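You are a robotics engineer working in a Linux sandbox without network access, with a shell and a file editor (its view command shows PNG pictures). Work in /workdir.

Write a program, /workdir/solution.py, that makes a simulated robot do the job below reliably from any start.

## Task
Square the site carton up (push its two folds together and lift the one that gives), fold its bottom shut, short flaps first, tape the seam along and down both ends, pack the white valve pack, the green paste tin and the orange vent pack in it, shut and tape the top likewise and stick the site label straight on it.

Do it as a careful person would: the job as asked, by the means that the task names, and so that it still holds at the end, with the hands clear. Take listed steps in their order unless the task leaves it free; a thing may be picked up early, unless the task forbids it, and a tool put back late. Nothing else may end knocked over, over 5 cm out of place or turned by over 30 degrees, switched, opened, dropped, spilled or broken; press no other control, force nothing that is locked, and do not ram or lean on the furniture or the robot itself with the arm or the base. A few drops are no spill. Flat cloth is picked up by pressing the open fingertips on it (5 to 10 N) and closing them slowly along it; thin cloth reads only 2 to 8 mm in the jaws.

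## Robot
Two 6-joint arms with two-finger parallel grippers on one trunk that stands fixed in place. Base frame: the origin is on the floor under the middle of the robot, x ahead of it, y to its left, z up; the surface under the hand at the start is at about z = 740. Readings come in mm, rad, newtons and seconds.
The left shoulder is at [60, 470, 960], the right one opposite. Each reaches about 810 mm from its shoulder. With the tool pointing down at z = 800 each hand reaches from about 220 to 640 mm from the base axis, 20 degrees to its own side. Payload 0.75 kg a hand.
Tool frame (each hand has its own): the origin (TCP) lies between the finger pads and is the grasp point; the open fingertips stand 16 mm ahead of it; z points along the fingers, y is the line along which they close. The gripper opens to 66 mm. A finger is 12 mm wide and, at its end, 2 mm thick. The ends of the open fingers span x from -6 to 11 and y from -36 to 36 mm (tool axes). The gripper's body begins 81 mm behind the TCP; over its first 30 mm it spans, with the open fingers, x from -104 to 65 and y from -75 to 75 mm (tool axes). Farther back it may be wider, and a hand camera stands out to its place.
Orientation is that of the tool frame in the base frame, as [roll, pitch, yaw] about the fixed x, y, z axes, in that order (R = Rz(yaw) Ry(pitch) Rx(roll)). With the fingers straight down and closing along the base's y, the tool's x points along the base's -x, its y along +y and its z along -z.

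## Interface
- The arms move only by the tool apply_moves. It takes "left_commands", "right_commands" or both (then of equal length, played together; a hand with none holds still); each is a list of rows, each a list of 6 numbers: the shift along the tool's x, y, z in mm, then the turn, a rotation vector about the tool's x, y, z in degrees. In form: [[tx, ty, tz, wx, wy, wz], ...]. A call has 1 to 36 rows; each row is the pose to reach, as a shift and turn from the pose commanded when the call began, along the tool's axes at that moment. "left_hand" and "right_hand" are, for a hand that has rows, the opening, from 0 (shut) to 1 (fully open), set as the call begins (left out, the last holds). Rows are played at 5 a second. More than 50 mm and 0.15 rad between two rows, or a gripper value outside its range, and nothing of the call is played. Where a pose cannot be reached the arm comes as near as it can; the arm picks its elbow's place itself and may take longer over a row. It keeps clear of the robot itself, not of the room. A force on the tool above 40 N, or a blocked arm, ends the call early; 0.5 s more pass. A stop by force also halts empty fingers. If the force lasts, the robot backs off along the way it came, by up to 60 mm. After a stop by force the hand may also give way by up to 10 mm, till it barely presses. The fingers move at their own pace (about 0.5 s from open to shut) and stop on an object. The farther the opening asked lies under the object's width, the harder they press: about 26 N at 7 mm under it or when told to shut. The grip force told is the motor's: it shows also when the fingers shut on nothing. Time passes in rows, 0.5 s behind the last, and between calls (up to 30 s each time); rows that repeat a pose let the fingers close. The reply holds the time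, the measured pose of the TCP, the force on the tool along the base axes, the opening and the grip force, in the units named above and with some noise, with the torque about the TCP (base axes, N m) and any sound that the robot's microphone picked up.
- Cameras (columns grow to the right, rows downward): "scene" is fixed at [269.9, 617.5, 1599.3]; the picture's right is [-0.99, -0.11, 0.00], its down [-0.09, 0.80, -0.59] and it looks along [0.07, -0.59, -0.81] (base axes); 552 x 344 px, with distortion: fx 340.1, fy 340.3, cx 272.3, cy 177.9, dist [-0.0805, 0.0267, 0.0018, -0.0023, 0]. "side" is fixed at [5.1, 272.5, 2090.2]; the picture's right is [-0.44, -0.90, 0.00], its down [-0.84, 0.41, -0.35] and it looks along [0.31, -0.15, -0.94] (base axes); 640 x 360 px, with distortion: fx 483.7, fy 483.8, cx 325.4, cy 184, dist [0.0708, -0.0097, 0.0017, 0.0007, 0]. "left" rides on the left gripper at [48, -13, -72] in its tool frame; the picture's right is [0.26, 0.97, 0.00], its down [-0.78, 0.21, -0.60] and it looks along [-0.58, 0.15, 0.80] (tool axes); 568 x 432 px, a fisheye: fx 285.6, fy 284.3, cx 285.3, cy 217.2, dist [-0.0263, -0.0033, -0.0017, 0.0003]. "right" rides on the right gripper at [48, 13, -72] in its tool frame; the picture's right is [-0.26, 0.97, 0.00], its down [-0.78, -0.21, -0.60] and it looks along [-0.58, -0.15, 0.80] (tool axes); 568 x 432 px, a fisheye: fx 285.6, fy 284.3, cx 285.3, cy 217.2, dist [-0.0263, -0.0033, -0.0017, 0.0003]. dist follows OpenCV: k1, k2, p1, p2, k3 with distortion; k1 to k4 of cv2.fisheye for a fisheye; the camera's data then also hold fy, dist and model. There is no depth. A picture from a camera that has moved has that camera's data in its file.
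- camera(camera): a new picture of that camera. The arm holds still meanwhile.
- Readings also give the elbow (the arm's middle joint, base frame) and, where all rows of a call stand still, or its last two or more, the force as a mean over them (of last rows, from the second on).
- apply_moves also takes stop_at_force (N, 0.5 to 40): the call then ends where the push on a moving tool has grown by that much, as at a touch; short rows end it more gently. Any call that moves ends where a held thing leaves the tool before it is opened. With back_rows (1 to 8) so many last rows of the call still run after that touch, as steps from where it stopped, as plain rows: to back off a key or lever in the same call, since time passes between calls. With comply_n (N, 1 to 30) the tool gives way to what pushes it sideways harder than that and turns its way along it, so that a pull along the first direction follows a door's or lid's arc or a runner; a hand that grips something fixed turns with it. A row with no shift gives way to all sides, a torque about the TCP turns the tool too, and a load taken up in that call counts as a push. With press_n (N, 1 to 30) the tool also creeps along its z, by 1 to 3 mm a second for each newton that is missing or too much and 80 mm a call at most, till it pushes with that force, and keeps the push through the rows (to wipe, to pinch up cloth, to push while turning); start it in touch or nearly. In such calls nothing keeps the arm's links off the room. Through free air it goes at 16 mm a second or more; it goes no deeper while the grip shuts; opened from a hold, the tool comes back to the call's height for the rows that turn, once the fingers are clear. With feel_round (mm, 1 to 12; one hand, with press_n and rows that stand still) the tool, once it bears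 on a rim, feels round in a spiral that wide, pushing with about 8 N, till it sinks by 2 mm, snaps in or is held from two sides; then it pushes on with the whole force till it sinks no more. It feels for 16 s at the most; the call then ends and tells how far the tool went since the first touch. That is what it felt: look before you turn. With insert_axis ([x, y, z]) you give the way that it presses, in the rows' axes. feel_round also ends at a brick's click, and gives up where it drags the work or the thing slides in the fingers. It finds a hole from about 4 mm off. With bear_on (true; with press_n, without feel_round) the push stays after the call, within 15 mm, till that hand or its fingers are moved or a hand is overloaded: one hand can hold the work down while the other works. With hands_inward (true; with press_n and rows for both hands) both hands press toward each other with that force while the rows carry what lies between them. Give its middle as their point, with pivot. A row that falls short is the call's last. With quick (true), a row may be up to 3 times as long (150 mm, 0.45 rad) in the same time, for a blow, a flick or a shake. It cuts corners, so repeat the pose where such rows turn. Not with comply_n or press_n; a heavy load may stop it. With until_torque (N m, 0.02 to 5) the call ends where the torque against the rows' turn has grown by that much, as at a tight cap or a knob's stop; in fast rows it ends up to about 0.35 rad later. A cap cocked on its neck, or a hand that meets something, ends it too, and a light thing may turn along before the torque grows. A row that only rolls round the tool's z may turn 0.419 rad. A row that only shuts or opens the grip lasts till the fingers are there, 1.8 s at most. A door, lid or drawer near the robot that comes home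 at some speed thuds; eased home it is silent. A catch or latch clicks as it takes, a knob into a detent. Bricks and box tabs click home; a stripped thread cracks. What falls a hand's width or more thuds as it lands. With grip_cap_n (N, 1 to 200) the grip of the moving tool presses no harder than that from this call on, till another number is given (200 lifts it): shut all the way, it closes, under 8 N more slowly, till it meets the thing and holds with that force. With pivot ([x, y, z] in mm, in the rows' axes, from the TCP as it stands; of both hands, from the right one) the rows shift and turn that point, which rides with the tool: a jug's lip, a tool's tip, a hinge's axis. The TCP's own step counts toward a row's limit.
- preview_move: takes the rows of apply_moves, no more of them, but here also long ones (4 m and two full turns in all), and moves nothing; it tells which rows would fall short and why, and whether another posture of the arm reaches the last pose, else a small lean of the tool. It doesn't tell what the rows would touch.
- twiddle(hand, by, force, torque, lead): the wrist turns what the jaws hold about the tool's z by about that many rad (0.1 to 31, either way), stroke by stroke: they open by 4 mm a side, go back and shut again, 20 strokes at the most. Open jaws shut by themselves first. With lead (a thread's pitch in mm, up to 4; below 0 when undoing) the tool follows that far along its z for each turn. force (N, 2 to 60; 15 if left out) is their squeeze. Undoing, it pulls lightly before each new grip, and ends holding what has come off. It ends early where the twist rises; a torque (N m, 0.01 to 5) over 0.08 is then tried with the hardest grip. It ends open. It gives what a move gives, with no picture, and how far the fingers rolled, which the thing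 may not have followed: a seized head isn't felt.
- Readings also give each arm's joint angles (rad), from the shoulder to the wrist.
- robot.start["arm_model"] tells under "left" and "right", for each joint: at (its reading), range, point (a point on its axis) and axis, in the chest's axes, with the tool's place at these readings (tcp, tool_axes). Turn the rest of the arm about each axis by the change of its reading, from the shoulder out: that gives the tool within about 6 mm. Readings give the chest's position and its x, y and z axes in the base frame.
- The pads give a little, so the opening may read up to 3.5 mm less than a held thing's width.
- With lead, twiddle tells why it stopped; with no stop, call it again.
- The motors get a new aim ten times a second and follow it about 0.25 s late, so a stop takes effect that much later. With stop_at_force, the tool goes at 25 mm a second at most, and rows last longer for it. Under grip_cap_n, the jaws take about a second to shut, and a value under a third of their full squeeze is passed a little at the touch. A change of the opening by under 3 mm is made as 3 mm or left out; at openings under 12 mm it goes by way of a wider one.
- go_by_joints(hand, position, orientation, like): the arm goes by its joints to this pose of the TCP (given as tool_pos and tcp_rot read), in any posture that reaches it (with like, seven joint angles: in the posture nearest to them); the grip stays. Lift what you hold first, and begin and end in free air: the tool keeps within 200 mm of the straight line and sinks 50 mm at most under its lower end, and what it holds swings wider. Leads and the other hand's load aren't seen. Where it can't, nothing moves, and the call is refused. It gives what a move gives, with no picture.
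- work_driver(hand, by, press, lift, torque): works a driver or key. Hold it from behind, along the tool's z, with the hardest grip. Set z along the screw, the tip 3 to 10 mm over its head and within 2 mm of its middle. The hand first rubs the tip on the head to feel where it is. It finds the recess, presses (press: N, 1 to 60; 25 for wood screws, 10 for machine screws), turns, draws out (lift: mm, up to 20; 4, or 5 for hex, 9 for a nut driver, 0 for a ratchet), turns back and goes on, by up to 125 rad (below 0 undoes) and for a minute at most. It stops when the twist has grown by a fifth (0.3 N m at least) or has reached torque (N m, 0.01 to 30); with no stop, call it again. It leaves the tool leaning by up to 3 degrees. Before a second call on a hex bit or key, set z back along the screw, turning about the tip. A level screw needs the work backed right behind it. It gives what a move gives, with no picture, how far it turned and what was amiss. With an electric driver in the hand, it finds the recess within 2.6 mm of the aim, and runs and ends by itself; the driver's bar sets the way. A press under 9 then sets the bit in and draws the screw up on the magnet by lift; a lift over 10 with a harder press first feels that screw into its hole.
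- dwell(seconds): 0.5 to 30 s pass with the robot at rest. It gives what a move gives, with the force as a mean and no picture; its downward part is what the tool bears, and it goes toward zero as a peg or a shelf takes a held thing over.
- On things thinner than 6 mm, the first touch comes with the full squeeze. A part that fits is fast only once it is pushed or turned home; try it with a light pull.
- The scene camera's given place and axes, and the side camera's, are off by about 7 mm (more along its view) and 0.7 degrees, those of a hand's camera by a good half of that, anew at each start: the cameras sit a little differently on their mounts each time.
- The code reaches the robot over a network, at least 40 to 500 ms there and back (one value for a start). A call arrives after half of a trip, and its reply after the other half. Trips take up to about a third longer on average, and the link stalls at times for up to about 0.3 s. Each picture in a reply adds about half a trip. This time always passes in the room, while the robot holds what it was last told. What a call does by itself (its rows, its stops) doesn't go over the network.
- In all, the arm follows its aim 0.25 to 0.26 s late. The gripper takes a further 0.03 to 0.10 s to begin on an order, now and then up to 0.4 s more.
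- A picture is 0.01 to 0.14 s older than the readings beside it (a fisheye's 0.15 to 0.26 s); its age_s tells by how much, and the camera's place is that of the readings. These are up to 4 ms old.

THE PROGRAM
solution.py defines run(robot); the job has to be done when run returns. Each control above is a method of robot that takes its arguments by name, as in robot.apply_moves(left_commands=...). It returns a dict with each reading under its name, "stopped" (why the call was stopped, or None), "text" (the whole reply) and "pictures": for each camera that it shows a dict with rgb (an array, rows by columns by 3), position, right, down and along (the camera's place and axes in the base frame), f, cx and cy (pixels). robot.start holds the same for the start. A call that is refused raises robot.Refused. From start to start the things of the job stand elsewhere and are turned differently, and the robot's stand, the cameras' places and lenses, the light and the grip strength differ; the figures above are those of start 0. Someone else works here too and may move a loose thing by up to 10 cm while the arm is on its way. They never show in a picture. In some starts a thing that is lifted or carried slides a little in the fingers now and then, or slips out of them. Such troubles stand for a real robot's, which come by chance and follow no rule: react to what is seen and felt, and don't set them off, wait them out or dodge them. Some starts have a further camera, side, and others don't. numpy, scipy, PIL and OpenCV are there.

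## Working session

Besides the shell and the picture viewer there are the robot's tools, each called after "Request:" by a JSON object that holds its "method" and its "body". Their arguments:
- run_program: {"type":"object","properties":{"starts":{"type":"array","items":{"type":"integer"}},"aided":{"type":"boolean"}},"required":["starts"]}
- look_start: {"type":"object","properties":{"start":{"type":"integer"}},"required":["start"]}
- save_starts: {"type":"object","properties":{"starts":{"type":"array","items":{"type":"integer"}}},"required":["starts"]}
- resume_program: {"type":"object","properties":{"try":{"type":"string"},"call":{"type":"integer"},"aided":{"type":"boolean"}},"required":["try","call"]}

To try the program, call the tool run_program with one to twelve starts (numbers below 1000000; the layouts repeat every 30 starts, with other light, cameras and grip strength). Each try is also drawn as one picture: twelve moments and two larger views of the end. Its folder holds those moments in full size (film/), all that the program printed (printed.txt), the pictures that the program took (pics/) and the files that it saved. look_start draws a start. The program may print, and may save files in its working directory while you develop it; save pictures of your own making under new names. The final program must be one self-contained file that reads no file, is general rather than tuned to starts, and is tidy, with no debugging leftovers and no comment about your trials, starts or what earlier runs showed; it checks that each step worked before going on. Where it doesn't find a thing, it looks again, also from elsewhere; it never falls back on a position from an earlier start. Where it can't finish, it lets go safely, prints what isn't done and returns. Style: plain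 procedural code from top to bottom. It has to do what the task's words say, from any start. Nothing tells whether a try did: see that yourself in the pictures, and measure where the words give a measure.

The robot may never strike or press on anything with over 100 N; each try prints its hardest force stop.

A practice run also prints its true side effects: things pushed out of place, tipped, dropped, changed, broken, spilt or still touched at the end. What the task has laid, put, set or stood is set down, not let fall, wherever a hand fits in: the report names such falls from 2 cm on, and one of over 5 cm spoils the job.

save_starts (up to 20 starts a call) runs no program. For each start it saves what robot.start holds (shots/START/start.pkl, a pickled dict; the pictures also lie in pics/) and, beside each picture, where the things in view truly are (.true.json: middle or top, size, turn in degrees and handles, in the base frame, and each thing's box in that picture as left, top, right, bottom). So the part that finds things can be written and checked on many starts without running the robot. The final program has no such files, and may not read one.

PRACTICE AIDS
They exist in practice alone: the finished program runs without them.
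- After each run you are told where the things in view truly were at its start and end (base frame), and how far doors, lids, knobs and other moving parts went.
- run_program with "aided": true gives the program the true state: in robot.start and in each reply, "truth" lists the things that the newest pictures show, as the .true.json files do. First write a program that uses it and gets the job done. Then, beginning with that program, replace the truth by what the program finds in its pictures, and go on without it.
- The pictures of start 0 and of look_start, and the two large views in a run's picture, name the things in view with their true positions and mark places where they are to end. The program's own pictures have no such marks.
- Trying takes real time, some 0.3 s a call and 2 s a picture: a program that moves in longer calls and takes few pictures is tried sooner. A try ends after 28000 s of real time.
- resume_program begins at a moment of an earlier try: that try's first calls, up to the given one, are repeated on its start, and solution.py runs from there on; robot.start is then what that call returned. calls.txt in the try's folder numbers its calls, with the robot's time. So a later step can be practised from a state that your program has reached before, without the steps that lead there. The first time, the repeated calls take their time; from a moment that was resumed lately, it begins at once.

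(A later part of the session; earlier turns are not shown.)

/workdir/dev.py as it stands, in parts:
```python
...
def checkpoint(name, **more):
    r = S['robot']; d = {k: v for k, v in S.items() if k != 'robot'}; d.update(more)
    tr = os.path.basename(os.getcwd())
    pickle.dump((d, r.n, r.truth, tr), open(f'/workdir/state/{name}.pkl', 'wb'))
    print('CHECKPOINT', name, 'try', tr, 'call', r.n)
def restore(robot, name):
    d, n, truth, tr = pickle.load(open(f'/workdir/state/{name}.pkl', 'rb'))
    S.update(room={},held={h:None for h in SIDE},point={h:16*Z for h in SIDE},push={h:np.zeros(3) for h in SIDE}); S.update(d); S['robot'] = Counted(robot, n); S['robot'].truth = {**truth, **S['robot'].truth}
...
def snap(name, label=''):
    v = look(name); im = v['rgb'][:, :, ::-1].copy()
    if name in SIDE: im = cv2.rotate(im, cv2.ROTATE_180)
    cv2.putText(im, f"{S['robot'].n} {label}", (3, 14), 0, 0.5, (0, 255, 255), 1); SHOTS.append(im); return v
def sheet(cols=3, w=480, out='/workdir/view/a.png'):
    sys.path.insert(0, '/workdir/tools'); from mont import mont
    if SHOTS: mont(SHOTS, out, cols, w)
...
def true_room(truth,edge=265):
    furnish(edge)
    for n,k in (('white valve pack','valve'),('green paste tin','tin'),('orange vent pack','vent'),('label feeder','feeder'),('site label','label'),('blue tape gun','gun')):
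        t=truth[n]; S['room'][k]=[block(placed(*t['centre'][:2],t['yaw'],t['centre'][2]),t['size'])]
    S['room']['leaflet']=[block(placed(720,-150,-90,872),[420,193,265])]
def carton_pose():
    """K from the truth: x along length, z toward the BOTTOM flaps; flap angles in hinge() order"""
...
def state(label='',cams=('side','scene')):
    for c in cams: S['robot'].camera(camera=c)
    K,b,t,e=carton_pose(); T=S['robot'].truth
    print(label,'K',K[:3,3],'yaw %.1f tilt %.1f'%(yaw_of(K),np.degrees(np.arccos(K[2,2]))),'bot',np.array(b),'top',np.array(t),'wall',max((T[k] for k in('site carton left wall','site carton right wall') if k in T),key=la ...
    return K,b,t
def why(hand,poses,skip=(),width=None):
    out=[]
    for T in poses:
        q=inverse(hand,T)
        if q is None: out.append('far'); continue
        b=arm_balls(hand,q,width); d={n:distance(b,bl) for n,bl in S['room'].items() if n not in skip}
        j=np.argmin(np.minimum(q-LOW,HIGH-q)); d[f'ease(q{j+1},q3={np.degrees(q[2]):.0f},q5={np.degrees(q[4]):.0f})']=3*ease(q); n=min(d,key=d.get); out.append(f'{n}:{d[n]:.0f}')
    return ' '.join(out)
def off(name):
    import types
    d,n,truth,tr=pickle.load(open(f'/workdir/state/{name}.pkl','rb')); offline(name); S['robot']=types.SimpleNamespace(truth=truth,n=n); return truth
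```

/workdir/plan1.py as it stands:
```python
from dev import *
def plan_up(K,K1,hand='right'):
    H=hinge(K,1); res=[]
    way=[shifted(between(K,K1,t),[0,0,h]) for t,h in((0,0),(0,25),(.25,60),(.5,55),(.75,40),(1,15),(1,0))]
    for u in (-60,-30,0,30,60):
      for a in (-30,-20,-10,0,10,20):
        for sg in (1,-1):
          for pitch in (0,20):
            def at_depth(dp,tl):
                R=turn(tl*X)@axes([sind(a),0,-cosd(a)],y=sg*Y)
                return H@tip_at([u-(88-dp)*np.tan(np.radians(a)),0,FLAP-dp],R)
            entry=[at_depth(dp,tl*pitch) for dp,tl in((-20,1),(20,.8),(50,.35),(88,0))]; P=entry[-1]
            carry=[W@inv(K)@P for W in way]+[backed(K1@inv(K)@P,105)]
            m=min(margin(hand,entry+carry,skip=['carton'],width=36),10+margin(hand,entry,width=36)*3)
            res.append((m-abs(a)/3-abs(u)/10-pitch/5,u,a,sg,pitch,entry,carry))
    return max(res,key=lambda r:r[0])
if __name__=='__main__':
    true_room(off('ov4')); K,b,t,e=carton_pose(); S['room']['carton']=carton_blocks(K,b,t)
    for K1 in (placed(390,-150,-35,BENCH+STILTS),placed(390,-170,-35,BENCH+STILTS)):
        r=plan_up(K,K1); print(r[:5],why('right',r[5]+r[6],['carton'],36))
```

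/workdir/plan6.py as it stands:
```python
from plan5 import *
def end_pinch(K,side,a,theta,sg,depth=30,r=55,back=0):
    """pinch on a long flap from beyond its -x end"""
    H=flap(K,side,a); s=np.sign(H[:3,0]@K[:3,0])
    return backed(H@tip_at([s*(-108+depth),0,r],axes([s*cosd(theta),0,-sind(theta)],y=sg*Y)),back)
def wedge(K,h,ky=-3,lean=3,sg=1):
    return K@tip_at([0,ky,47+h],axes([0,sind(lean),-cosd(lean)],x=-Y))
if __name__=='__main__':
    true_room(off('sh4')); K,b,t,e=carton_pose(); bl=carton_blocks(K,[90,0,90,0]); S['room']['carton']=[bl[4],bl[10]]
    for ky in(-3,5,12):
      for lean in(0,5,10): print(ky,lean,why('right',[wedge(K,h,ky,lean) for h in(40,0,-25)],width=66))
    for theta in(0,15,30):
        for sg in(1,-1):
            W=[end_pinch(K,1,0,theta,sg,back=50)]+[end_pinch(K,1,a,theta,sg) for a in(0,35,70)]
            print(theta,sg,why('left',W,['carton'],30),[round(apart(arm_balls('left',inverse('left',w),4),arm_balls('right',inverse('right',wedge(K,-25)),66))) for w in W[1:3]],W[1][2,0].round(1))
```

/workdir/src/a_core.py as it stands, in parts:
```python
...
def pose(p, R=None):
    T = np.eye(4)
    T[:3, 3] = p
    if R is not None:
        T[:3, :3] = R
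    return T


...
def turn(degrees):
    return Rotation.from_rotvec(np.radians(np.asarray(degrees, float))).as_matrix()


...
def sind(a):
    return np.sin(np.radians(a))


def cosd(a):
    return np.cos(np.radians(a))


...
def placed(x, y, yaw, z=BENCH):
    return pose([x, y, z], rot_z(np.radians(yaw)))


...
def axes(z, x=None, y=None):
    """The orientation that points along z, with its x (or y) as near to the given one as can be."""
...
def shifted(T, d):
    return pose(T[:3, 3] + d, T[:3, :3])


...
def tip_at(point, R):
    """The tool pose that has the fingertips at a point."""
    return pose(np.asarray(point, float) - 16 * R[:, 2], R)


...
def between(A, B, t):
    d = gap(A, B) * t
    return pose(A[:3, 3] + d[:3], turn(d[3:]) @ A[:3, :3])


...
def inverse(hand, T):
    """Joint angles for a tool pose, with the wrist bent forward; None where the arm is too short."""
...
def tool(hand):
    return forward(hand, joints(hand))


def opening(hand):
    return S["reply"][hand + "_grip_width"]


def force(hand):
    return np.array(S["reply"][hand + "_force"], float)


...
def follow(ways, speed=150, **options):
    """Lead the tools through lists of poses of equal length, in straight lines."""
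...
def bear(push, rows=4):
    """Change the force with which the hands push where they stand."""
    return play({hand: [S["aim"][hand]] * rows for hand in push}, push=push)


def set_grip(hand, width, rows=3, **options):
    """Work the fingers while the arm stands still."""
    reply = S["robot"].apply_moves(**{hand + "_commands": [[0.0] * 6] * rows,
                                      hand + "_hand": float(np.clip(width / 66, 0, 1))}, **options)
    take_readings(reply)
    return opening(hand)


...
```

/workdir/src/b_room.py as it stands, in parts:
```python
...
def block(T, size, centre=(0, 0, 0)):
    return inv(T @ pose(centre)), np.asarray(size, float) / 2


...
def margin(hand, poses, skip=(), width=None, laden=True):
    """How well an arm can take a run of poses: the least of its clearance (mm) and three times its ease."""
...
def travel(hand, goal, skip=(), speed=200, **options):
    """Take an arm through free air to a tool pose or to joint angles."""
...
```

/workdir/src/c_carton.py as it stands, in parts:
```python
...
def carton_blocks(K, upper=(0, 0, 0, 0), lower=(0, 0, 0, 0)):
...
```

Request:
{"method": "resume_program", "body": {"try": "035_start4", "call": 295, "aided": true}}

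```text
start 4: the program ran to its end; ended at 649 s after 73 calls; force stops 0; side effects: none; picture: runs/038_start4/film.png
truly, at the start (base frame, mm): site carton middle [415.0, -75.0, 742.0], turned -90.0 degrees; white valve pack middle [558.0, 272.0, 759.0], turned -89.0 degrees; site carton inside top [370.0, -75.0, 818.0], turned -90.0 degrees; green paste tin middle [315.0, 92.0, 758.0], turned 2.0 degrees; orange vent pack middle [402.0, 265.0, 756.0], turned -163.0 degrees; site label middle [530.0, 150.0, 815.0], turned -90.0 degrees; label feeder middle [556.0, 150.0, 777.0], turned -90.0 degrees; site carton left bottom flap middle [330.0, -40.0, 748.0], turned to 0.0 degrees (shut 90.0, open 0.0); site carton front bottom flap middle [326.0, -75.0, 742.0], turned to 0.0 degrees (shut 90.0, open 0.0); site carton back bottom flap middle [326.0, -225.0, 751.0], turned to 0.0 degrees (shut 90.0, open 0.0); site carton left wall middle [415.0, -40.0, 748.0], turned to 2.0 degrees (shut 90.0, open 0.0); site carton right bottom flap middle [330.0, -260.0, 744.0], turned to -0.0 degrees (shut 90.0, open 0.0); site carton back wall middle [415.0, -225.0, 751.0], turned to 178.0 degrees (shut 90.0, open 0.0); site carton right wall middle [415.0, -260.0, 744.0], turned to 2.0 degrees (shut 90.0, open 0.0); site carton left top flap middle [500.0, -40.0, 748.0], turned to 0.0 degrees (shut 90.0, open 0.0); site carton front top flap middle [504.0, -75.0, 742.0], turned to 0.0 degrees (shut 90.0, open 0.0)
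truly, at the end (base frame, mm): site carton middle [378.0, -198.0, 866.0], turned -18.0 degrees; white valve pack middle [558.0, 272.0, 759.0], turned -89.0 degrees; site carton inside top [401.0, -125.0, 911.0], turned -18.0 degrees; green paste tin middle [315.0, 125.0, 758.0], turned 9.0 degrees; orange vent pack middle [402.0, 265.0, 756.0], turned -163.0 degrees; site label middle [530.0, 151.0, 815.0], turned -91.0 degrees; site carton right bottom flap middle [471.0, -147.0, 913.0], turned to 90.0 degrees (shut 90.0, open 0.0); site carton right wall middle [507.0, -158.0, 866.0], turned to 90.4 degrees (shut 90.0, open 0.0); site carton front bottom flap middle [389.0, -161.0, 917.0], turned to 90.2 degrees (shut 90.0, open 0.0); site carton right top flap middle [507.0, -159.0, 782.0], turned to 0.3 degrees (shut 90.0, open 0.0); site carton back bottom flap middle [412.0, -87.0, 917.0], turned to 90.3 degrees (shut 90.0, open 0.0); site carton front top flap middle [378.0, -198.0, 778.0], turned to -0.1 degrees (shut 90.0, open 0.0); blue tape gun middle [430.0, -486.0, 769.0], turned 11.0 degrees; site carton left bottom flap middle [331.0, -101.0, 913.0], turned to 90.0 degrees (shut 90.0, open 0.0); site carton back wall middle [424.0, -51.0, 866.0], turned to 89.6 degrees (shut 90.0, open 0.0); carton leaflet middle [799.0, -190.0, 873.0], turned -90.0 degrees
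truly, parts that move: site carton left bottom flap turns from 90 (shut) to 0 (open) degrees: 0 at the start, 0 to 90 on the way, 90 at the end; site carton front bottom flap turns from 90 (shut) to 0 (open) degrees: 0 at the start, 0 to 90.3 on the way, 90.2 at the end; site carton back bottom flap turns from 90 (shut) to 0 (open) degrees: 0 at the start, 0 to 90.3 on the way, 90.3 at the end; site carton left wall turns from 90 (shut) to 0 (open) degrees: 2 at the start, 2 to 90.4 on the way, 90.4 at the end; site carton right bottom flap turns from 90 (shut) to 0 (open) degrees: -0 at the start, -0 to 90 on the way, 90 at the end; site carton back wall turns from 90 (shut) to 0 (open) degrees: 178 at the start, 89.6 to 178 on the way, 89.6 at the end; site carton right wall turns from 90 (shut) to 0 (open) degrees: 2 at the start, 2 to 90.4 on the way, 90.4 at the end; site carton left top flap turns from 90 (shut) to 0 (open) degrees: 0 at the start, 0 to 12 on the way, 12 at the end
start K [ 401.5 -128.9  866.3] yaw -17.1 tilt 0.1 bot [89.8 90.  89.8 90.1] top [ 0.4 -2.5 12.   0.3] wall 90.4 err 1 
far wall roller [124.9   2.3 -10.5] pitch 90.8 w 22.6 arm [109.8   2.8  -7.1] K [-0.  0.  0.] 0.0
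  [call 304 ['heard: rip, rip'] ]
up roller [122.3   3.2  54.4] pitch 90.8 w 22.9 arm [105.5   1.6  58.8] K [-0.  0.  0.] 0.0
  [call 307 ['heard: rip'] ]
edge roller [124.   -4.5  50.8] pitch 83.2 w 21.8 arm [118.   -5.7  52.1] K [-0.1 -0.   0.1] -0.0
  [call 311 ['heard: rip, rip'] ]
  [call 312 ['heard: rip, rip, rip'] ]
top roller [30.2 -2.3 64. ] pitch 57.3 w 22.6 arm [15.6 -1.7 62.2] K [-0.1  0.1  0.1] -0.0
  [call 324 ['heard: rip, rip, rip, rip'] ]
  [call 325 ['heard: rip, rip, rip'] ]
near edge roller [-91.9  -8.5  64.2] pitch 29.3 w 22.6 arm [-108.3   -1.5   56.3] K [-2.   5.3 -0. ] -1.0
CHECKPOINT tr4 try 038_start4 call 327
over 6 roller [-105.3   -8.6   64.3] pitch 27.6 w 22.6 arm [-120.8   -1.6   55.8] K [-2.   5.3 -0. ] -1.0
over 12 roller [-136.4  -14.3   34.7] pitch 36.5 w 22.2 arm [-137.2   -0.2   49.7] K [-1.9  5.2 -0. ] -0.9
  [call 334 ['heard: rip'] ]
near wall roller [-126.2  -10.8   26.4] pitch 35.3 w 22.9 arm [-120.5   -2.    44.6] K [-1.5  4.8  0. ] -0.9
  [call 337 ['heard: rip'] ]
down roller [-126.9   -9.4  -33.4] pitch 33.8 w 22.9 arm [-120.2    1.2  -12.7] K [-1.   4.7  0.1] -0.9
eased roller [-128.6  -10.5  -35.8] pitch 34.1 w 22.9 arm [-121.7   -0.4  -15.7] K [-0.8  4.8 -0.1] -0.7
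away roller [-155.8  -10.8  -34.9] pitch 34.1 w 22.9 arm [-148.3   -0.2  -14.7] K [-0.8  4.8 -0.1] -0.7
  [call 349 ['heard: snap'] ]
  [call 356 ["right hand out of reach, approached as far as the arm can: row 4 (row 4: the arm would meet the robot's body; short by 7.0 mm and 0.0 rad)"] ]
gun back K [ 400.7 -124.2  866.2] yaw -17.8 tilt 0.2 bot [90.  90.3 90.  90.2] top [ 0.3 -1.9 12.  -0.7] wall 90.4 err 1 
CHECKPOINT tt4 try 038_start4 call 368
```

View /workdir/view/a.png

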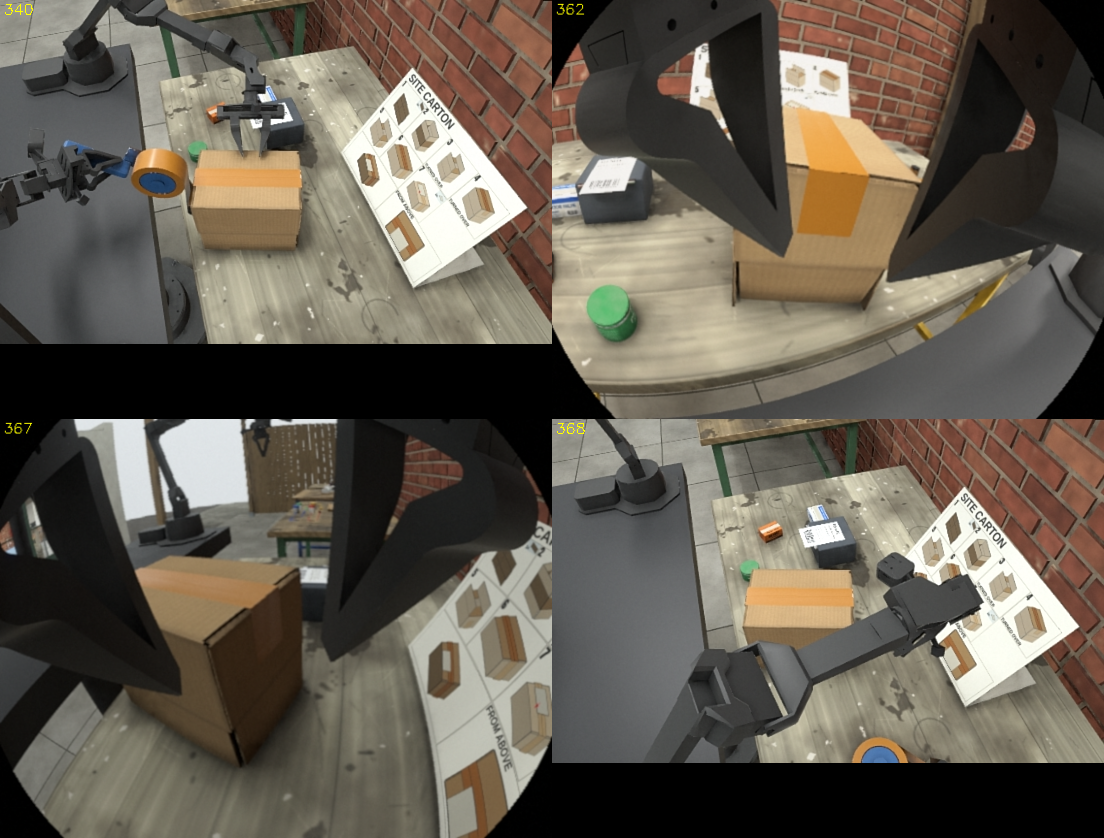

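```bash
cd /workdir && cat > plan8.py <<'E'
from plan7 import *
import itertools
def on_end(K,end,line,tilt,sg,lift=0):
    """open fingertips on an end wall; line = angle of the finger line from K_y; tilt = lean about that line"""
    d=sg*np.array([0,cosd(line),sind(line)]); u=np.array([0,sind(line),-cosd(line)])
    R=axes(-end*X*cosd(tilt)+u*sind(tilt),y=d)
    return K@tip_at([end*(LENGTH/2+lift+4*abs(sind(tilt))),0,0],R)
def flip_way(K0,K1,mid,way):
    M=placed(*mid,950); roll=lambda K,a: K@pose(0*Z,turn(way*a*X))
    K1=roll(K1,180)
    return [K0,shifted(K0,35*Z),M,roll(M,45),roll(M,90),roll(M,135),roll(M,180),shifted(between(roll(M,180),K1,.6),20*Z),shifted(K1,40*Z),K1]
SH=np.array([1,1,.8,.4,0,-.4,-.8,-1,-1,-1])
def plan_hand(hand,Ks,end,others=None):
    res=[]
    for line,t0,t1,sg in itertools.product((-45,0,45,-20,20),(0,20,40),(25,40),(1,-1)):
        P=[on_end(K,end,line,s*(t0 if s>0 else t1),sg) for K,s in zip(Ks,SH)]
        P=[on_end(Ks[0],end,line,t0,sg,30)]+P+[on_end(Ks[-1],end,line,-t1,sg,30)]
        res.append((margin(hand,P,['carton'],56)-(t0+t1)/20,line,t0,t1,sg,P))
    return max(res,key=lambda r:r[0])
if __name__=='__main__':
    true_room(off('tt4')); S['room']['leaflet']=[block(placed(799,-190,-90,872),[420,193,265])]; K,b,t,e=carton_pose()
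    for K0,K1 in((K,placed(400,-130,-42,BENCH+HEIGHT/2)),(placed(470,-140,-42,867),placed(470,-140,-42,793))):
      for mid in((380,-150,-70),(380,-130,-50)):
        for way in(1,-1):
            Ks=flip_way(K0,K1,mid,way); r=plan_hand('right',Ks,1); l=plan_hand('left',Ks,-1)
            print(mid,way,'R',np.round(r[:5]),'L',np.round(l[:5]))
E
time python plan8.py
```

```text
(380, -150, -70) 1 R [-321.  -45.    0.   25.    1.] L [-51. -45.   0.  25.  -1.]
(380, -150, -70) -1 R [-321.  -45.    0.   25.    1.] L [-51. -45.   0.  25.  -1.]
(380, -130, -50) 1 R [-321.  -45.    0.   25.    1.] L [-37.  20.   0.  25.   1.]
(380, -130, -50) -1 R [-321.  -45.    0.   25.    1.] L [-33.  45.  20.  40.  -1.]
(380, -150, -70) 1 R [-69.  45.  40.  40.   1.] L [ 14. -45.  40.  40.  -1.]
(380, -150, -70) -1 R [-69.  45.  40.  40.   1.] L [ 14. -45.  40.  40.   1.]
(380, -130, -50) 1 R [-20.  45.  40.  40.   1.] L [ 1. 45. 20. 40.  1.]
(380, -130, -50) -1 R [-20.  45.  40.  40.  -1.] L [24.  0. 20. 40. -1.]
real	0m1.894s
user	0m1.834s
sys	0m0.131s
```

```bash
cd /workdir && cat > /tmp/c.py <<'E'
import sys; sys.path.insert(0,'/workdir')
from plan8 import *
true_room(off('tt4')); S['room']['leaflet']=[block(placed(799,-190,-90,872),[420,193,265])]; K,b,t,e=carton_pose()
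Ks=flip_way(K,placed(400,-130,-42,793),(380,-150,-70),1)
for hand,end,line in(('right',1,45),('right',1,70),('left',-1,0),('left',-1,-45)):
  for sg in(1,-1):
    for K_,s in zip(Ks,SH):
        q=inverse(hand,on_end(K_,end,line,40*s,sg)); print(hand,line,sg,None if q is None else np.degrees(q).round(),why(hand,[on_end(K_,end,line,40*s,sg)],['carton'],56))
    break
E
python /tmp/c.py
```

```text
right 45 1 [ 16.  72.  24.  58. 110.  20.] ease(q2,q3=24,q5=110):-6
right 45 1 [ 16.  70.  21.  60. 112.  24.] ease(q2,q3=21,q5=112):-2
right 45 1 [  2.  14. 120.  77.  71.   0.] gun:118
right 45 1 [ -0.  29. 115.  86.  93. -54.] gun:96
right 45 1 [  1.  36. 100.  76. 103. -93.] ease(q5,q3=100,q5=103):70
right 45 1 [   2.   28.  100.   67.   93. -132.] ease(q5,q3=100,q5=93):98
right 45 1 [   2.   14.  120.   77.   71. -180.] ease(q6,q3=120,q5=71):-15
right 45 1 [  6.  32. 102.  70.  71. 177.] ease(q6,q3=102,q5=71):-5
right 45 1 [  9.  47.  83.  64.  79. 178.] ease(q6,q3=83,q5=79):-10
right 45 1 [  9.  52.  82.  65.  77. 175.] ease(q6,q3=82,q5=77):1
right 70 1 [ 13.  69.  40.  70. 105.  -8.] ease(q2,q3=40,q5=105):4
right 70 1 [ 13.  65.  42.  71. 105.  -6.] ease(q2,q3=42,q5=105):16
right 70 1 [  0.  17. 127.  92.  75. -36.] gun:113
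right 70 1 [ -0.  34. 113.  89.  99. -81.] ease(q5,q3=113,q5=99):82
right 70 1 [   1.   36.  100.   76.  103. -118.] ease(q5,q3=100,q5=103):70
right 70 1 [   1.   26.  106.   71.   89. -159.] ease(q6,q3=106,q5=89):47
right 70 1 [  0.  17. 127.  92.  75. 144.] ease(q6,q3=127,q5=75):92
right 70 1 [  4.  36. 109.  87.  76. 142.] gun:70
right 70 1 [  7.  50.  89.  79.  82. 147.] gun:40
right 70 1 [  7.  56.  86.  80.  82. 144.] gun:1
left 0 1 [ 82.  42.  75. -59.  54.  98.] stand:38
left 0 1 [ 82.  39.  73. -56.  56.  93.] stand:73
left 0 1 [ 57.  18. 104.  90.  11. -97.] ease(q5,q3=104,q5=11):8
left 0 1 [  63.   23.  115. -173.   37.  129.] ease(q4,q3=115,q5=37):6
left 0 1 [ 56.  29. 115. 163.  55. 100.] ease(q4,q3=115,q5=55):35
left 0 1 [ 51.  25. 110. 133.  43.  78.] stand:78
left 0 1 [ 57.  18. 104.  90.  11.  83.] ease(q5,q3=104,q5=11):8
left 0 1 [ 67.  26. 104. -82.  11. -89.] ease(q5,q3=104,q5=11):8
left 0 1 [ 72.  33. 100. -88.  23. -71.] stand:-13
left 0 1 [  72.   39.  100. -101.   23.  -58.] stand:-24
left -45 1 [  76.   34.  102. -121.   29. -170.] ease(q6,q3=102,q5=29):15
left -45 1 [  76.   29.  101. -112.   27. -179.] ease(q6,q3=101,q5=27):-13
left -45 1 [ 47.  26. 100.  95.  43. -69.] ease(q5,q3=100,q5=43):105
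left -45 1 [  57.   21.  113.  154.   30. -161.] ease(q6,q3=113,q5=30):43
left -45 1 [ 56.  29. 115. 163.  55. 145.] ease(q4,q3=115,q5=55):35
left -45 1 [ 48.  32. 109. 135.  60. 116.] stand:100
left -45 1 [ 47.  26. 100.  95.  43. 111.] ease(q5,q3=100,q5=43):105
left -45 1 [ 53.  29. 108. 119.  31.  95.] stand:43
left -45 1 [ 60.  34. 111. 156.  29.  68.] stand:-6
left -45 1 [ 60.  40. 109. 159.  34.  64.] stand:-16
```

```bash
cd /workdir && cat > plan8.py <<'E'
from plan7 import *
from plan1 import plan_up
import itertools
def on_end(K,end,line,tilt,sg,lift=0):
    """open fingertips on an end wall; line = angle of the finger line from K_y; tilt = lean about that line"""
    d=sg*np.array([0,cosd(line),sind(line)]); u=np.array([0,sind(line),-cosd(line)])
    R=axes(-end*X*cosd(tilt)+u*sind(tilt),y=d)
    return K@tip_at([end*(LENGTH/2+lift+4*abs(sind(tilt))),0,0],R)
def lying(x,y,yaw): return placed(x,y,yaw,BENCH+WIDTH/2)@pose(0*Z,turn(-90*X))
def tip_way(K0,K1):
    return [shifted(between(K0,K1,t),h*Z) for t,h in((0,0),(0,25),(.25,55),(.5,50),(.75,45),(1,20),(1,0))]
def plan_hand(hand,Ks,end):
    res=[]
    for line,tilt,sg in itertools.product((15,30,45,60),(30,40,48),(1,-1)):
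        P=[on_end(K,end,line,tilt,sg) for K in Ks]
        P=[on_end(Ks[0],end,line,tilt,sg,30)]+P+[on_end(Ks[-1],end,line,tilt,sg,30)]
        res.append((min(margin(hand,P,['carton'],56),3*margin(hand,[shifted(P[1],-end*0*X)@pose(-25*Z)],[],56)),line,tilt,sg,P))
    return max(res,key=lambda r:r[0])
if __name__=='__main__':
    true_room(off('tt4')); S['room']['leaflet']=[block(placed(799,-190,-90,872),[420,193,265])]; K,b,t,e=carton_pose()
    for K0 in(K,placed(400,-130,-42,867),placed(470,-140,-42,867)):
      S['room']['carton']=carton_blocks(K0,[90]*4)
      for dx,dy,yaw in((0,0,-90),(0,0,-70),(0,0,-50),(0,-40,-70),(30,0,-70)):
            K1=lying(K0[0,3]+dx,K0[1,3]+dy,yaw); Ks=tip_way(K0,K1); r=plan_hand('right',Ks,1); l=plan_hand('left',Ks,-1)
            print(K0[:2,3],dx,dy,yaw,'R',np.round(r[:4]),'L',np.round(l[:4]), why('left',l[4],['carton'],56) if l[0]<10 else '', why('right',r[4],['carton'],56) if r[0]<10 else '')
E
time python plan8.py | cut -c1-330
```

```text
[ 400.9 -124.5] 0 0 -90 R [-4. 60. 48.  1.] L [-0. 30. 30.  1.] stand:8 stand:8 stand:33 ease(q2,q3=87,q5=44):96 ease(q5,q3=100,q5=14):19 label:100 feeder:10 label:2 feeder:-0 leaflet:-4 leaflet:25 leaflet:25 leaflet:59 gun:47 gun:40 gun:48 gun:31 gun:23
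[ 400.9 -124.5] 0 0 -70 R [-4. 60. 48.  1.] L [20. 30. 40.  1.]  leaflet:-4 leaflet:25 leaflet:25 leaflet:46 ease(q2,q3=68,q5=90):68 gun:62 gun:51 gun:34 gun:23
[ 400.9 -124.5] 0 0 -50 R [-320.   45.   48.    1.] L [10. 30. 48.  1.] ease(q2,q3=42,q5=88):29 ease(q2,q3=32,q5=89):14 ease(q2,q3=29,q5=92):10 ease(q2,q3=67,q5=62):66 ease(q5,q3=90,q5=30):65 ease(q5,q3=103,q5=17):27 tin:35 tin:19 tin:10 leaflet:-6 leaflet:22 leaflet:22 ease(q2,q3=36,q5=107):19 ease(q2,q3=13,q5=121):-16 far far 
[ 400.9 -124.5] 0 -40 -70 R [-4. 60. 48.  1.] L [24. 30. 40.  1.]  leaflet:-4 leaflet:25 leaflet:25 leaflet:46 gun:70 gun:51 gun:43 gun:23 gun:23
[ 400.9 -124.5] 30 0 -70 R [-4. 60. 48.  1.] L [19. 30. 40.  1.]  leaflet:-4 leaflet:25 leaflet:25 leaflet:38 ease(q2,q3=62,q5=92):59 ease(q2,q3=63,q5=95):60 gun:48 gun:31 gun:23
[ 400. -130.] 0 0 -90 R [30. 30. 48. -1.] L [-0. 60. 48.  1.] stand:-0 stand:1 stand:25 ease(q2,q3=83,q5=54):90 ease(q5,q3=88,q5=35):81 ease(q2,q3=83,q5=43):89 label:48 feeder:32 feeder:21 
[ 400. -130.] 0 0 -70 R [23. 60. 48.  1.] L [29. 30. 48.  1.]  
[ 400. -130.] 0 0 -50 R [-320.   15.   30.    1.] L [13. 45. 48.  1.]  ease(q2,q3=47,q5=106):30 ease(q2,q3=57,q5=101):45 ease(q2,q3=56,q5=103):50 ease(q5,q3=39,q5=116):24 far far far far far
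[ 400. -130.] 0 -40 -70 R [23. 60. 48.  1.] L [35. 30. 48.  1.]  
[ 400. -130.] 30 0 -70 R [23. 60. 48.  1.] L [20. 30. 40.  1.]  
[ 470. -140.] 0 0 -90 R [14. 45. 48. -1.] L [-3. 60. 40.  1.] stand:43 ease(q2,q3=71,q5=64):55 ease(q2,q3=71,q5=64):63 ease(q2,q3=82,q5=40):88 ease(q5,q3=83,q5=26):53 ease(q2,q3=72,q5=44):73 feeder:19 feeder:1 label:-3 
[ 470. -140.] 0 0 -70 R [ 3. 60. 48.  1.] L [23. 60. 48.  1.]  leaflet:3 leaflet:25 leaflet:25 leaflet:39 leaflet:58 ease(q2,q3=56,q5=95):49 ease(q2,q3=41,q5=108):23 ease(q2,q3=41,q5=107):17 ease(q2,q3=37,q5=110):11
[ 470. -140.] 0 0 -50 R [-320.   15.   48.    1.] L [38. 60. 48.  1.]  far leaflet:7 leaflet:7 far far far far far far
[ 470. -140.] 0 -40 -70 R [ 3. 60. 48.  1.] L [37. 60. 48.  1.]  leaflet:3 leaflet:25 leaflet:25 leaflet:39 leaflet:58 ease(q2,q3=58,q5=96):52 leaflet:27 ease(q2,q3=45,q5=107):24 ease(q2,q3=40,q5=111):16
[ 470. -140.] 30 0 -70 R [-320.   15.   48.    1.] L [18. 60. 48.  1.]  far leaflet:7 leaflet:7 far far far far far far
real	0m1.609s
user	0m1.716s
sys	0m0.076s
```

```bash
cd /workdir && cat > solution.py <<'E'
import sys; sys.path.insert(0,'/workdir')
from plan8 import *
def run(robot):
    restore(robot,'tt4'); L,R='left','right'
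    K,b,t=state('start'); true_room(S['robot'].truth); S['room']['carton']=carton_blocks(K,b,t)
    S['room']['leaflet']=[block(placed(830,-190,-90,872),[420,193,265])]
    K1=lying(400,-165,-70); Ks=tip_way(K,K1); P={R:plan_hand(R,Ks,1),L:plan_hand(L,Ks,-1)}; print(P[R][:4],P[L][:4]); P={h:P[h][4] for h in P}
    for h in P: travel(h,P[h][0],grip={h:56})
    follow({h:[P[h][1]] for h in P},40,push={h:0*Z for h in P})
    sq=lambda K,F=10,w=0: {R:-F*K[:3,0]+w*Z,L:F*K[:3,0]+w*Z}
    bear(sq(K),6); state('squeezed'); snap('scene')
    for k in range(1,7):
        follow({h:[P[h][k+1]] for h in P},80,push=sq(Ks[k],10,0.6*(k<6)))
        K2,b,t=state(f'step {k}',['scene']); print('    off',gap(Ks[k],K2))
        if k in(3,): snap('scene')
    bear(sq(K1,0),5); follow({h:[P[h][-1]] for h in P},50); K,b,t=state('down'); snap('scene')
    S['room']['carton']=carton_blocks(K,b,t); travel(L,PARKED); checkpoint('ly4')
    K=K@pose(0*Z,turn(180*X)); K1=placed(400,-130,-42,BENCH+HEIGHT/2); r=plan_up(K,K1); print(r[:5]); entry,carry=r[5:]
    travel(R,entry[0],grip={R:36}); follow({R:entry[1:]},50); print('w',set_grip(R,0,4))
    follow({R:carry[1:-1]},90); state('up'); set_grip(R,30); follow({R:carry[-1:]},80); state('free'); snap('scene')
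    checkpoint('fl4'); sheet(2,552)
E
cat runs/025_start4/solution.py | tail -22
```

```text
import sys; sys.path.insert(0,'/workdir')
from plan1 import *
def run(robot):
    restore(robot,'ov4'); true_room(S['robot'].truth); hand='right'
    K,b,t=state('start'); S['room']['carton']=carton_blocks(K,b,t)
    r=plan_up(K,placed(390,-165,-35,BENCH+STILTS)); entry,carry=r[5:]
    travel(hand,entry[0],grip={hand:36}); settle({hand:entry[0]}); follow({hand:entry[1:]},50); settle({hand:entry[-1]}); snap('right')
    print(set_grip(hand,0,4)); state('pinched')
    for k,W in enumerate(carry[1:-1]):
        follow({hand:[W]},90 if k<5 else 25)
        if k in (0,2,4,5): state(k); snap('scene'); show('right')
    set_grip(hand,30); follow({hand:[carry[-1]]},60)
    K,b,t=state('standing'); snap('scene')
    checkpoint('up4')
    sheet(3,500)
```

Request:
{"method": "resume_program", "body": {"try": "038_start4", "call": 368, "aided": true}}

```text
start 4: the program crashed; ended at 694 s after 29 calls; force stops 0; side effects: none; picture: runs/039_start4/film.png
truly, at the start (base frame, mm): site carton middle [415.0, -75.0, 742.0], turned -90.0 degrees; white valve pack middle [558.0, 272.0, 759.0], turned -89.0 degrees; site carton inside top [370.0, -75.0, 818.0], turned -90.0 degrees; green paste tin middle [315.0, 92.0, 758.0], turned 2.0 degrees; orange vent pack middle [402.0, 265.0, 756.0], turned -163.0 degrees; site label middle [530.0, 150.0, 815.0], turned -90.0 degrees; label feeder middle [556.0, 150.0, 777.0], turned -90.0 degrees; site carton left bottom flap middle [330.0, -40.0, 748.0], turned to 0.0 degrees (shut 90.0, open 0.0); site carton front bottom flap middle [326.0, -75.0, 742.0], turned to 0.0 degrees (shut 90.0, open 0.0); site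 carton back bottom flap middle [326.0, -225.0, 751.0], turned to 0.0 degrees (shut 90.0, open 0.0); site carton left wall middle [415.0, -40.0, 748.0], turned to 2.0 degrees (shut 90.0, open 0.0); site carton right bottom flap middle [330.0, -260.0, 744.0], turned to -0.0 degrees (shut 90.0, open 0.0); site carton back wall middle [415.0, -225.0, 751.0], turned to 178.0 degrees (shut 90.0, open 0.0); site carton right wall middle [415.0, -260.0, 744.0], turned to 2.0 degrees (shut 90.0, open 0.0); site carton left top flap middle [500.0, -40.0, 748.0], turned to 0.0 degrees (shut 90.0, open 0.0); site carton front top flap middle [504.0, -75.0, 742.0], turned to 0.0 degrees (shut 90.0, open 0.0)
truly, at the end (base frame, mm): site carton middle [402.0, -159.0, 866.0], turned -65.0 degrees; white valve pack middle [558.0, 272.0, 759.0], turned -89.0 degrees; site carton inside top [472.0, -126.0, 911.0], turned -65.0 degrees; green paste tin middle [315.0, 125.0, 758.0], turned 9.0 degrees; orange vent pack middle [402.0, 265.0, 756.0], turned -163.0 degrees; site label middle [530.0, 151.0, 815.0], turned -91.0 degrees; site carton right wall middle [520.0, -226.0, 866.0], turned to 90.4 degrees (shut 90.0, open 0.0); site carton right top flap middle [519.0, -225.0, 782.0], turned to 1.4 degrees (shut 90.0, open 0.0); site carton right bottom flap middle [503.0, -192.0, 913.0], turned to 89.9 degrees (shut 90.0, open 0.0); site carton front top flap middle [402.0, -159.0, 778.0], turned to -0.3 degrees (shut 90.0, open 0.0); blue tape gun middle [430.0, -486.0, 769.0], turned 11.0 degrees; site carton front bottom flap middle [437.0, -142.0, 917.0], turned to 90.2 degrees (shut 90.0, open 0.0); site carton back bottom flap middle [506.0, -108.0, 917.0], turned to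 90.2 degrees (shut 90.0, open 0.0); site carton back wall middle [540.0, -91.0, 866.0], turned to 89.6 degrees (shut 90.0, open 0.0); site carton left bottom flap middle [440.0, -58.0, 913.0], turned to 89.9 degrees (shut 90.0, open 0.0); site carton left wall middle [423.0, -24.0, 866.0], turned to 90.4 degrees (shut 90.0, open 0.0)
truly, parts that move: site carton left bottom flap turns from 90 (shut) to 0 (open) degrees: 0 at the start, 0 to 90 on the way, 89.9 at the end; site carton front bottom flap turns from 90 (shut) to 0 (open) degrees: 0 at the start, 0 to 90.3 on the way, 90.2 at the end; site carton back bottom flap turns from 90 (shut) to 0 (open) degrees: 0 at the start, 0 to 90.3 on the way, 90.2 at the end; site carton left wall turns from 90 (shut) to 0 (open) degrees: 2 at the start, 2 to 90.4 on the way, 90.4 at the end; site carton right bottom flap turns from 90 (shut) to 0 (open) degrees: -0 at the start, -0 to 90 on the way, 89.9 at the end; site carton back wall turns from 90 (shut) to 0 (open) degrees: 178 at the start, 89.6 to 178 on the way, 89.6 at the end; site carton right wall turns from 90 (shut) to 0 (open) degrees: 2 at the start, 2 to 90.4 on the way, 90.4 at the end; site carton left top flap turns from 90 (shut) to 0 (open) degrees: 0 at the start, 0 to 0 on the way, 0 at the end
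start K [ 400.9 -124.5  866.2] yaw -17.8 tilt 0.3 bot [90.  90.3 90.  90.2] top [ 0.3 -1.9 12.  -0.1] wall 90.4 err 1 
(np.float64(11.000717498971094), 60, 48, 1) (np.float64(24.463839409202706), 30, 40, 1)
squeezed K [ 401.5 -124.1  866.4] yaw -18.0 tilt 0.1 bot [90.  90.3 90.  90.2] top [ 0.3 -1.9 12.  -0.1] wall 90.4 err 1 
step 1 K [ 401.9 -124.1  866.4] yaw -18.5 tilt 0.1 bot [90.  90.3 90.  90.2] top [ 0.3 -1.9 12.  -0.1] wall 90.4 err 1 
    off [  1.    0.4 -24.8   0.2   0.1  -0.8]
step 2 K [ 411.7 -106.   879.9] yaw -30.7 tilt 8.0 bot [90.  90.3 90.  90.2] top [ 0.3 -2.1 12.  -0.1] wall 90.4 err 1 
    off [ 11.   28.6 -29.4  18.7 -10.7  -4.1]
step 3 K [ 434.1 -105.   879.1] yaw -46.2 tilt 7.4 bot [90.  90.3 90.  90.2] top [ 0.3 -2.4 12.   2.8] wall 90.4 err 1 
    off [ 33.6  39.7 -13.2  29.1 -33.7  -9.4]
step 4 K [ 454.8 -112.6  866.4] yaw -54.8 tilt 0.1 bot [90.  90.3 89.9 90.2] top [ 0.3 -2.6 12.   0.8] wall 90.4 err 1 
    off [ 54.6  42.3  -9.   31.7 -60.7  -1.8]
step 5 K [ 466.4 -127.4  877.3] yaw -64.4 tilt 5.7 bot [89.9 90.2 89.9 90.2] top [ 0.3 -2.6 12.  -0.3] wall 90.4 err 1 
    off [ 66.4  37.6  38.8  34.7 -77.4   2.7]
step 6 K [ 467.1 -126.1  868.7] yaw -63.4 tilt 1.2 bot [89.9 90.2 89.9 90.2] top [ 3.3 -2.6 12.  -0.3] wall 90.4 err 1 
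    off [ 67.1  38.9  50.2  36.4 -82.3   4.3]
down K [ 471.2 -125.1  866.4] yaw -64.3 tilt 0.1 bot [89.9 90.2 89.9 90.2] top [ 1.4 -2.6 12.  -0.3] wall 90.4 err 1 
CHECKPOINT ly4 try 039_start4 call 397
(np.float64(-495.17454830417495), 0, 20, 1, 20)
Traceback (most recent call last):
  File "solution.py", line 19, in run
    travel(R,entry[0],grip={R:36}); follow({R:entry[1:]},50); print('w',set_grip(R,0,4))
    ~~~~~~^^^^^^^^^^^^^^^^^^^^^^^^
  File "/workdir/src/b_room.py", line 124, in travel
    corners = route(hand, solved(hand, [goal])[0] if goal.shape == (4, 4) else goal, skip)
                          ~~~~~~^^^^^^^^^^^^^^
  File "/workdir/src/a_core.py", line 284, in solved
    raise Trouble(f"the {hand} arm cannot reach along its way")
dev.Trouble: the right arm cannot reach along its way
```

View /workdir/runs/039_start4/film.png

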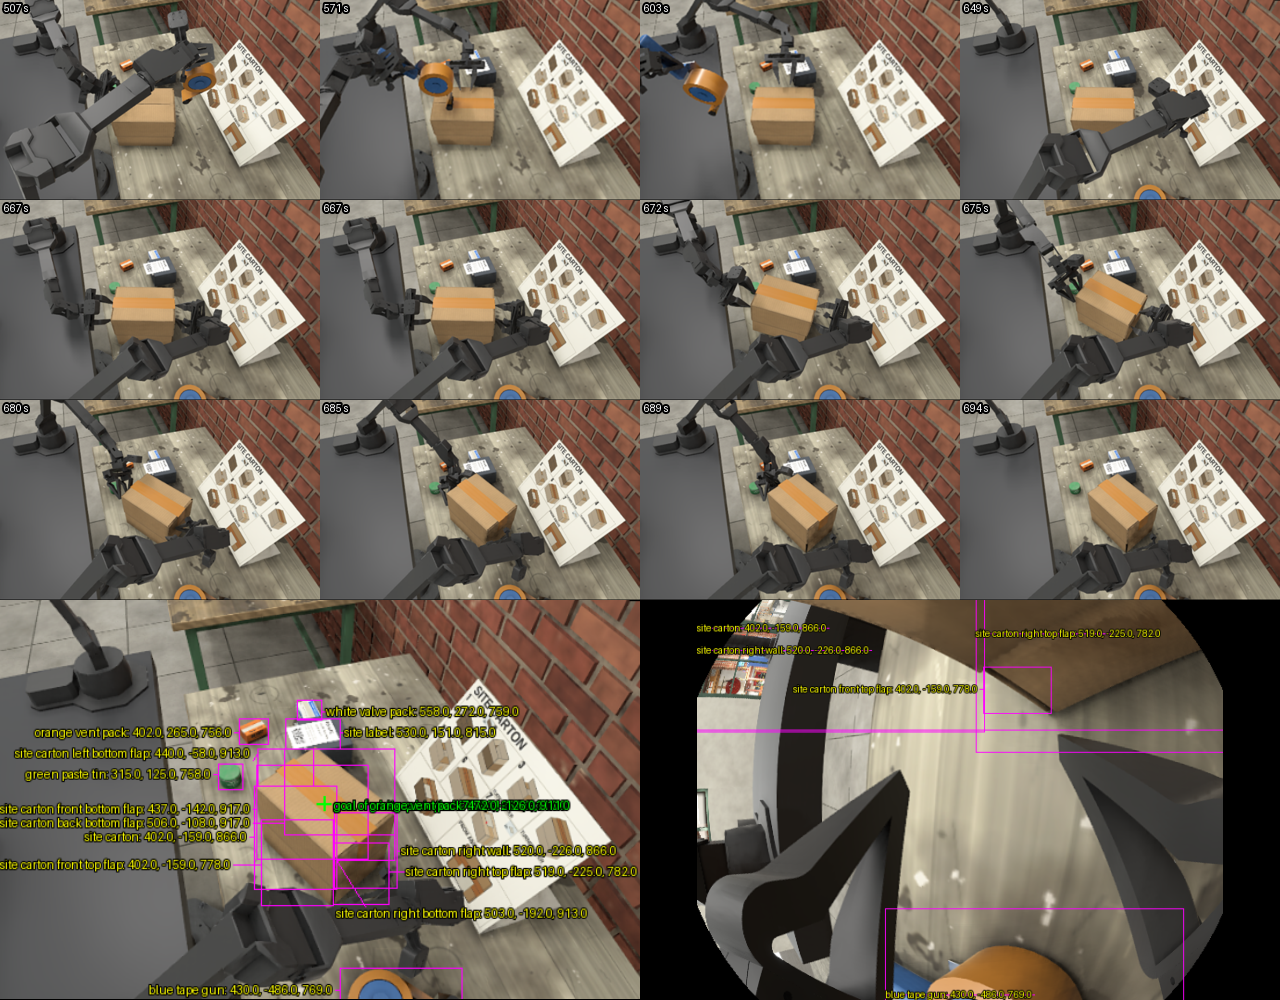

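```bash
cd /workdir; cat > solution.py <<'E'
import sys; sys.path.insert(0,'/workdir')
from plan8 import *
def run(robot):
    restore(robot,'tt4'); L,R='left','right'
    K,b,t=state('start'); true_room(S['robot'].truth); S['room']['carton']=carton_blocks(K,b,t)
    S['room']['leaflet']=[block(placed(830,-190,-90,872),[420,193,265])]
    P=lambda K,lift=0:{R:[on_end(K,1,60,48,1,lift)],L:[on_end(K,-1,30,40,1,lift)]}
    for h in(R,L): travel(h,P(K,30)[h][0],grip={h:56})
    follow(P(K),40,push={R:0*Z,L:0*Z}); checkpoint('sz4')
    sq=lambda F: {R:-F*K[:3,0],L:F*K[:3,0]}
    def rep(l):
        S['robot'].camera(camera='scene'); S['robot'].camera(camera='side'); K2,b,t,e=carton_pose()
        print(l,'box',gap(K,K2),*[f"{h[0]} {at(inv(K)@tool(h),16*Z)} F{force(h)@K[:3,:3]} w{opening(h)}" for h in(R,L)])
    rep('touch')
    for F in(10,18):
        bear(sq(F),6); rep(f'F{F}')
        if F==10: snap('right'); snap('left')
        for h in(15,35):
            follow(P(shifted(K,h*Z)),30,push=sq(F)); rep(f' up{h}')
        follow(P(K),30,push=sq(F)); bear(sq(0)); rep('eased')
    sheet(2,552)
E
```

```text
(no output)
```

Request:
{"method": "resume_program", "body": {"try": "038_start4", "call": 368, "aided": true}}

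```text
start 4: the program ran to its end; ended at 693 s after 38 calls; force stops 0; side effects: site carton right is still touched; site carton left is still touched; picture: runs/040_start4/film.png
truly, at the start (base frame, mm): site carton middle [415.0, -75.0, 742.0], turned -90.0 degrees; white valve pack middle [558.0, 272.0, 759.0], turned -89.0 degrees; site carton inside top [370.0, -75.0, 818.0], turned -90.0 degrees; green paste tin middle [315.0, 92.0, 758.0], turned 2.0 degrees; orange vent pack middle [402.0, 265.0, 756.0], turned -163.0 degrees; site label middle [530.0, 150.0, 815.0], turned -90.0 degrees; label feeder middle [556.0, 150.0, 777.0], turned -90.0 degrees; site carton left bottom flap middle [330.0, -40.0, 748.0], turned to 0.0 degrees (shut 90.0, open 0.0); site carton front bottom flap middle [326.0, -75.0, 742.0], turned to 0.0 degrees (shut 90.0, open 0.0); site carton back bottom flap middle [326.0, -225.0, 751.0], turned to 0.0 degrees (shut 90.0, open 0.0); site carton left wall middle [415.0, -40.0, 748.0], turned to 2.0 degrees (shut 90.0, open 0.0); site carton right bottom flap middle [330.0, -260.0, 744.0], turned to -0.0 degrees (shut 90.0, open 0.0); site carton back wall middle [415.0, -225.0, 751.0], turned to 178.0 degrees (shut 90.0, open 0.0); site carton right wall middle [415.0, -260.0, 744.0], turned to 2.0 degrees (shut 90.0, open 0.0); site carton left top flap middle [500.0, -40.0, 748.0], turned to 0.0 degrees (shut 90.0, open 0.0); site carton front top flap middle [504.0, -75.0, 742.0], turned to 0.0 degrees (shut 90.0, open 0.0)
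truly, at the end (base frame, mm): site carton middle [378.0, -195.0, 866.0], turned -18.0 degrees; white valve pack middle [558.0, 272.0, 759.0], turned -89.0 degrees; site carton inside top [402.0, -122.0, 911.0], turned -18.0 degrees; green paste tin middle [315.0, 125.0, 758.0], turned 9.0 degrees; orange vent pack middle [402.0, 265.0, 756.0], turned -163.0 degrees; site label middle [530.0, 151.0, 815.0], turned -91.0 degrees; site carton left wall middle [295.0, -87.0, 866.0], turned to 90.4 degrees (shut 90.0, open 0.0); site carton right wall middle [508.0, -157.0, 866.0], turned to 90.4 degrees (shut 90.0, open 0.0); site carton left bottom flap middle [331.0, -99.0, 913.0], turned to 89.9 degrees (shut 90.0, open 0.0); site carton right bottom flap middle [471.0, -145.0, 913.0], turned to 89.9 degrees (shut 90.0, open 0.0); site carton right top flap middle [507.0, -157.0, 782.0], turned to 0.3 degrees (shut 90.0, open 0.0); site carton left top flap middle [303.0, -89.0, 782.0], turned to 12.0 degrees (shut 90.0, open 0.0); site carton front bottom flap middle [390.0, -159.0, 917.0], turned to 90.2 degrees (shut 90.0, open 0.0); site carton back bottom flap middle [413.0, -85.0, 917.0], turned to 90.2 degrees (shut 90.0, open 0.0); site carton back wall middle [425.0, -49.0, 866.0], turned to 89.6 degrees (shut 90.0, open 0.0); site carton front top flap middle [378.0, -195.0, 778.0], turned to -0.7 degrees (shut 90.0, open 0.0)
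truly, parts that move: site carton left bottom flap turns from 90 (shut) to 0 (open) degrees: 0 at the start, 0 to 90 on the way, 89.9 at the end; site carton front bottom flap turns from 90 (shut) to 0 (open) degrees: 0 at the start, 0 to 90.2 on the way, 90.2 at the end; site carton back bottom flap turns from 90 (shut) to 0 (open) degrees: 0 at the start, 0 to 90.3 on the way, 90.2 at the end; site carton left wall turns from 90 (shut) to 0 (open) degrees: 2 at the start, 2 to 90.4 on the way, 90.4 at the end; site carton right bottom flap turns from 90 (shut) to 0 (open) degrees: -0 at the start, -0 to 90 on the way, 89.9 at the end; site carton back wall turns from 90 (shut) to 0 (open) degrees: 178 at the start, 89.6 to 178 on the way, 89.6 at the end; site carton right wall turns from 90 (shut) to 0 (open) degrees: 2 at the start, 2 to 90.4 on the way, 90.4 at the end; site carton left top flap turns from 90 (shut) to 0 (open) degrees: 0 at the start, 0 to 12 on the way, 12 at the end
start K [ 400.9 -124.5  866.2] yaw -17.8 tilt 0.3 bot [90.  90.3 90.  90.2] top [ 0.3 -1.9 12.  -0.1] wall 90.4 err 1 
CHECKPOINT sz4 try 040_start4 call 374
touch box [ 0.6 -0.2  0.2  0.2 -0.   0.2] r [118.4  -0.9  -7.7] F[11.5  6.4 -3.9] w55.9 l [-118.8   -2.7   -1.1] F[-8.1 14.5  1.5] w55.5
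F10 box [ 0.6  0.4  0.2  0.2  0.1 -0.3] r [117.6  -1.3  -7.8] F[16.   2.7 -4.3] w55.9 l [-118.6   -3.5   -3.6] F[-7.3 -6.7  1. ] w55.5
 up15 box [ 0.2  0.7  0.1  0.2  0.1 -0.6] r [117.   -1.8   5.9] F[14.   1.9 -3.1] w55.9 l [-118.6   -1.2    7.3] F[-10.6  -5.5  -4.9] w55.5
 up35 box [ 0.9  0.7  0.3  0.4  0.1 -0.7] r [117.1  -0.9  29.6] F[15.2  2.8 -4.2] w55.9 l [-118.2   -1.4   26.2] F[-9.  -2.4 -5.6] w55.5
eased box [ 0.7  1.5  0.1  0.2  0.1 -0.4] r [117.4  -1.1  -5.7] F[-10.1  -6.2   2.4] w55.9 l [-119.4   -0.4   -5.5] F[-4.1  6.9  1.1] w55.5
F18 box [ 0.4  1.5  0.1  0.2  0.1 -0.4] r [117.1  -0.8  -7.5] F[20.7  0.9 -0.2] w55.9 l [-118.9   -0.5   -5.7] F[-24.6  12.7   1.4] w55.5
 up15 box [ 0.9  1.5  0.3  0.2 -0.1 -0.6] r [117.5  -1.5   9.9] F[28.9  5.3 -4.4] w55.9 l [-118.1   -1.4    7.3] F[-18.9  -1.7  -5.5] w55.5
 up35 box [ 1.5  2.1  1.   0.4  0.5 -1.2] r [116.9  -0.4  31.6] F[23.9  2.3 -4.4] w55.9 l [-117.5   -1.6   27.7] F[-16.3  -1.5  -5.7] w55.5
eased box [ 0.6  2.6  0.1  0.3  0.  -0.4] r [117.4  -1.1  -6.1] F[-9.6 -6.1  2.9] w55.9 l [-119.8   -1.    -5. ] F[-3.   3.4  1.7] w55.5
```

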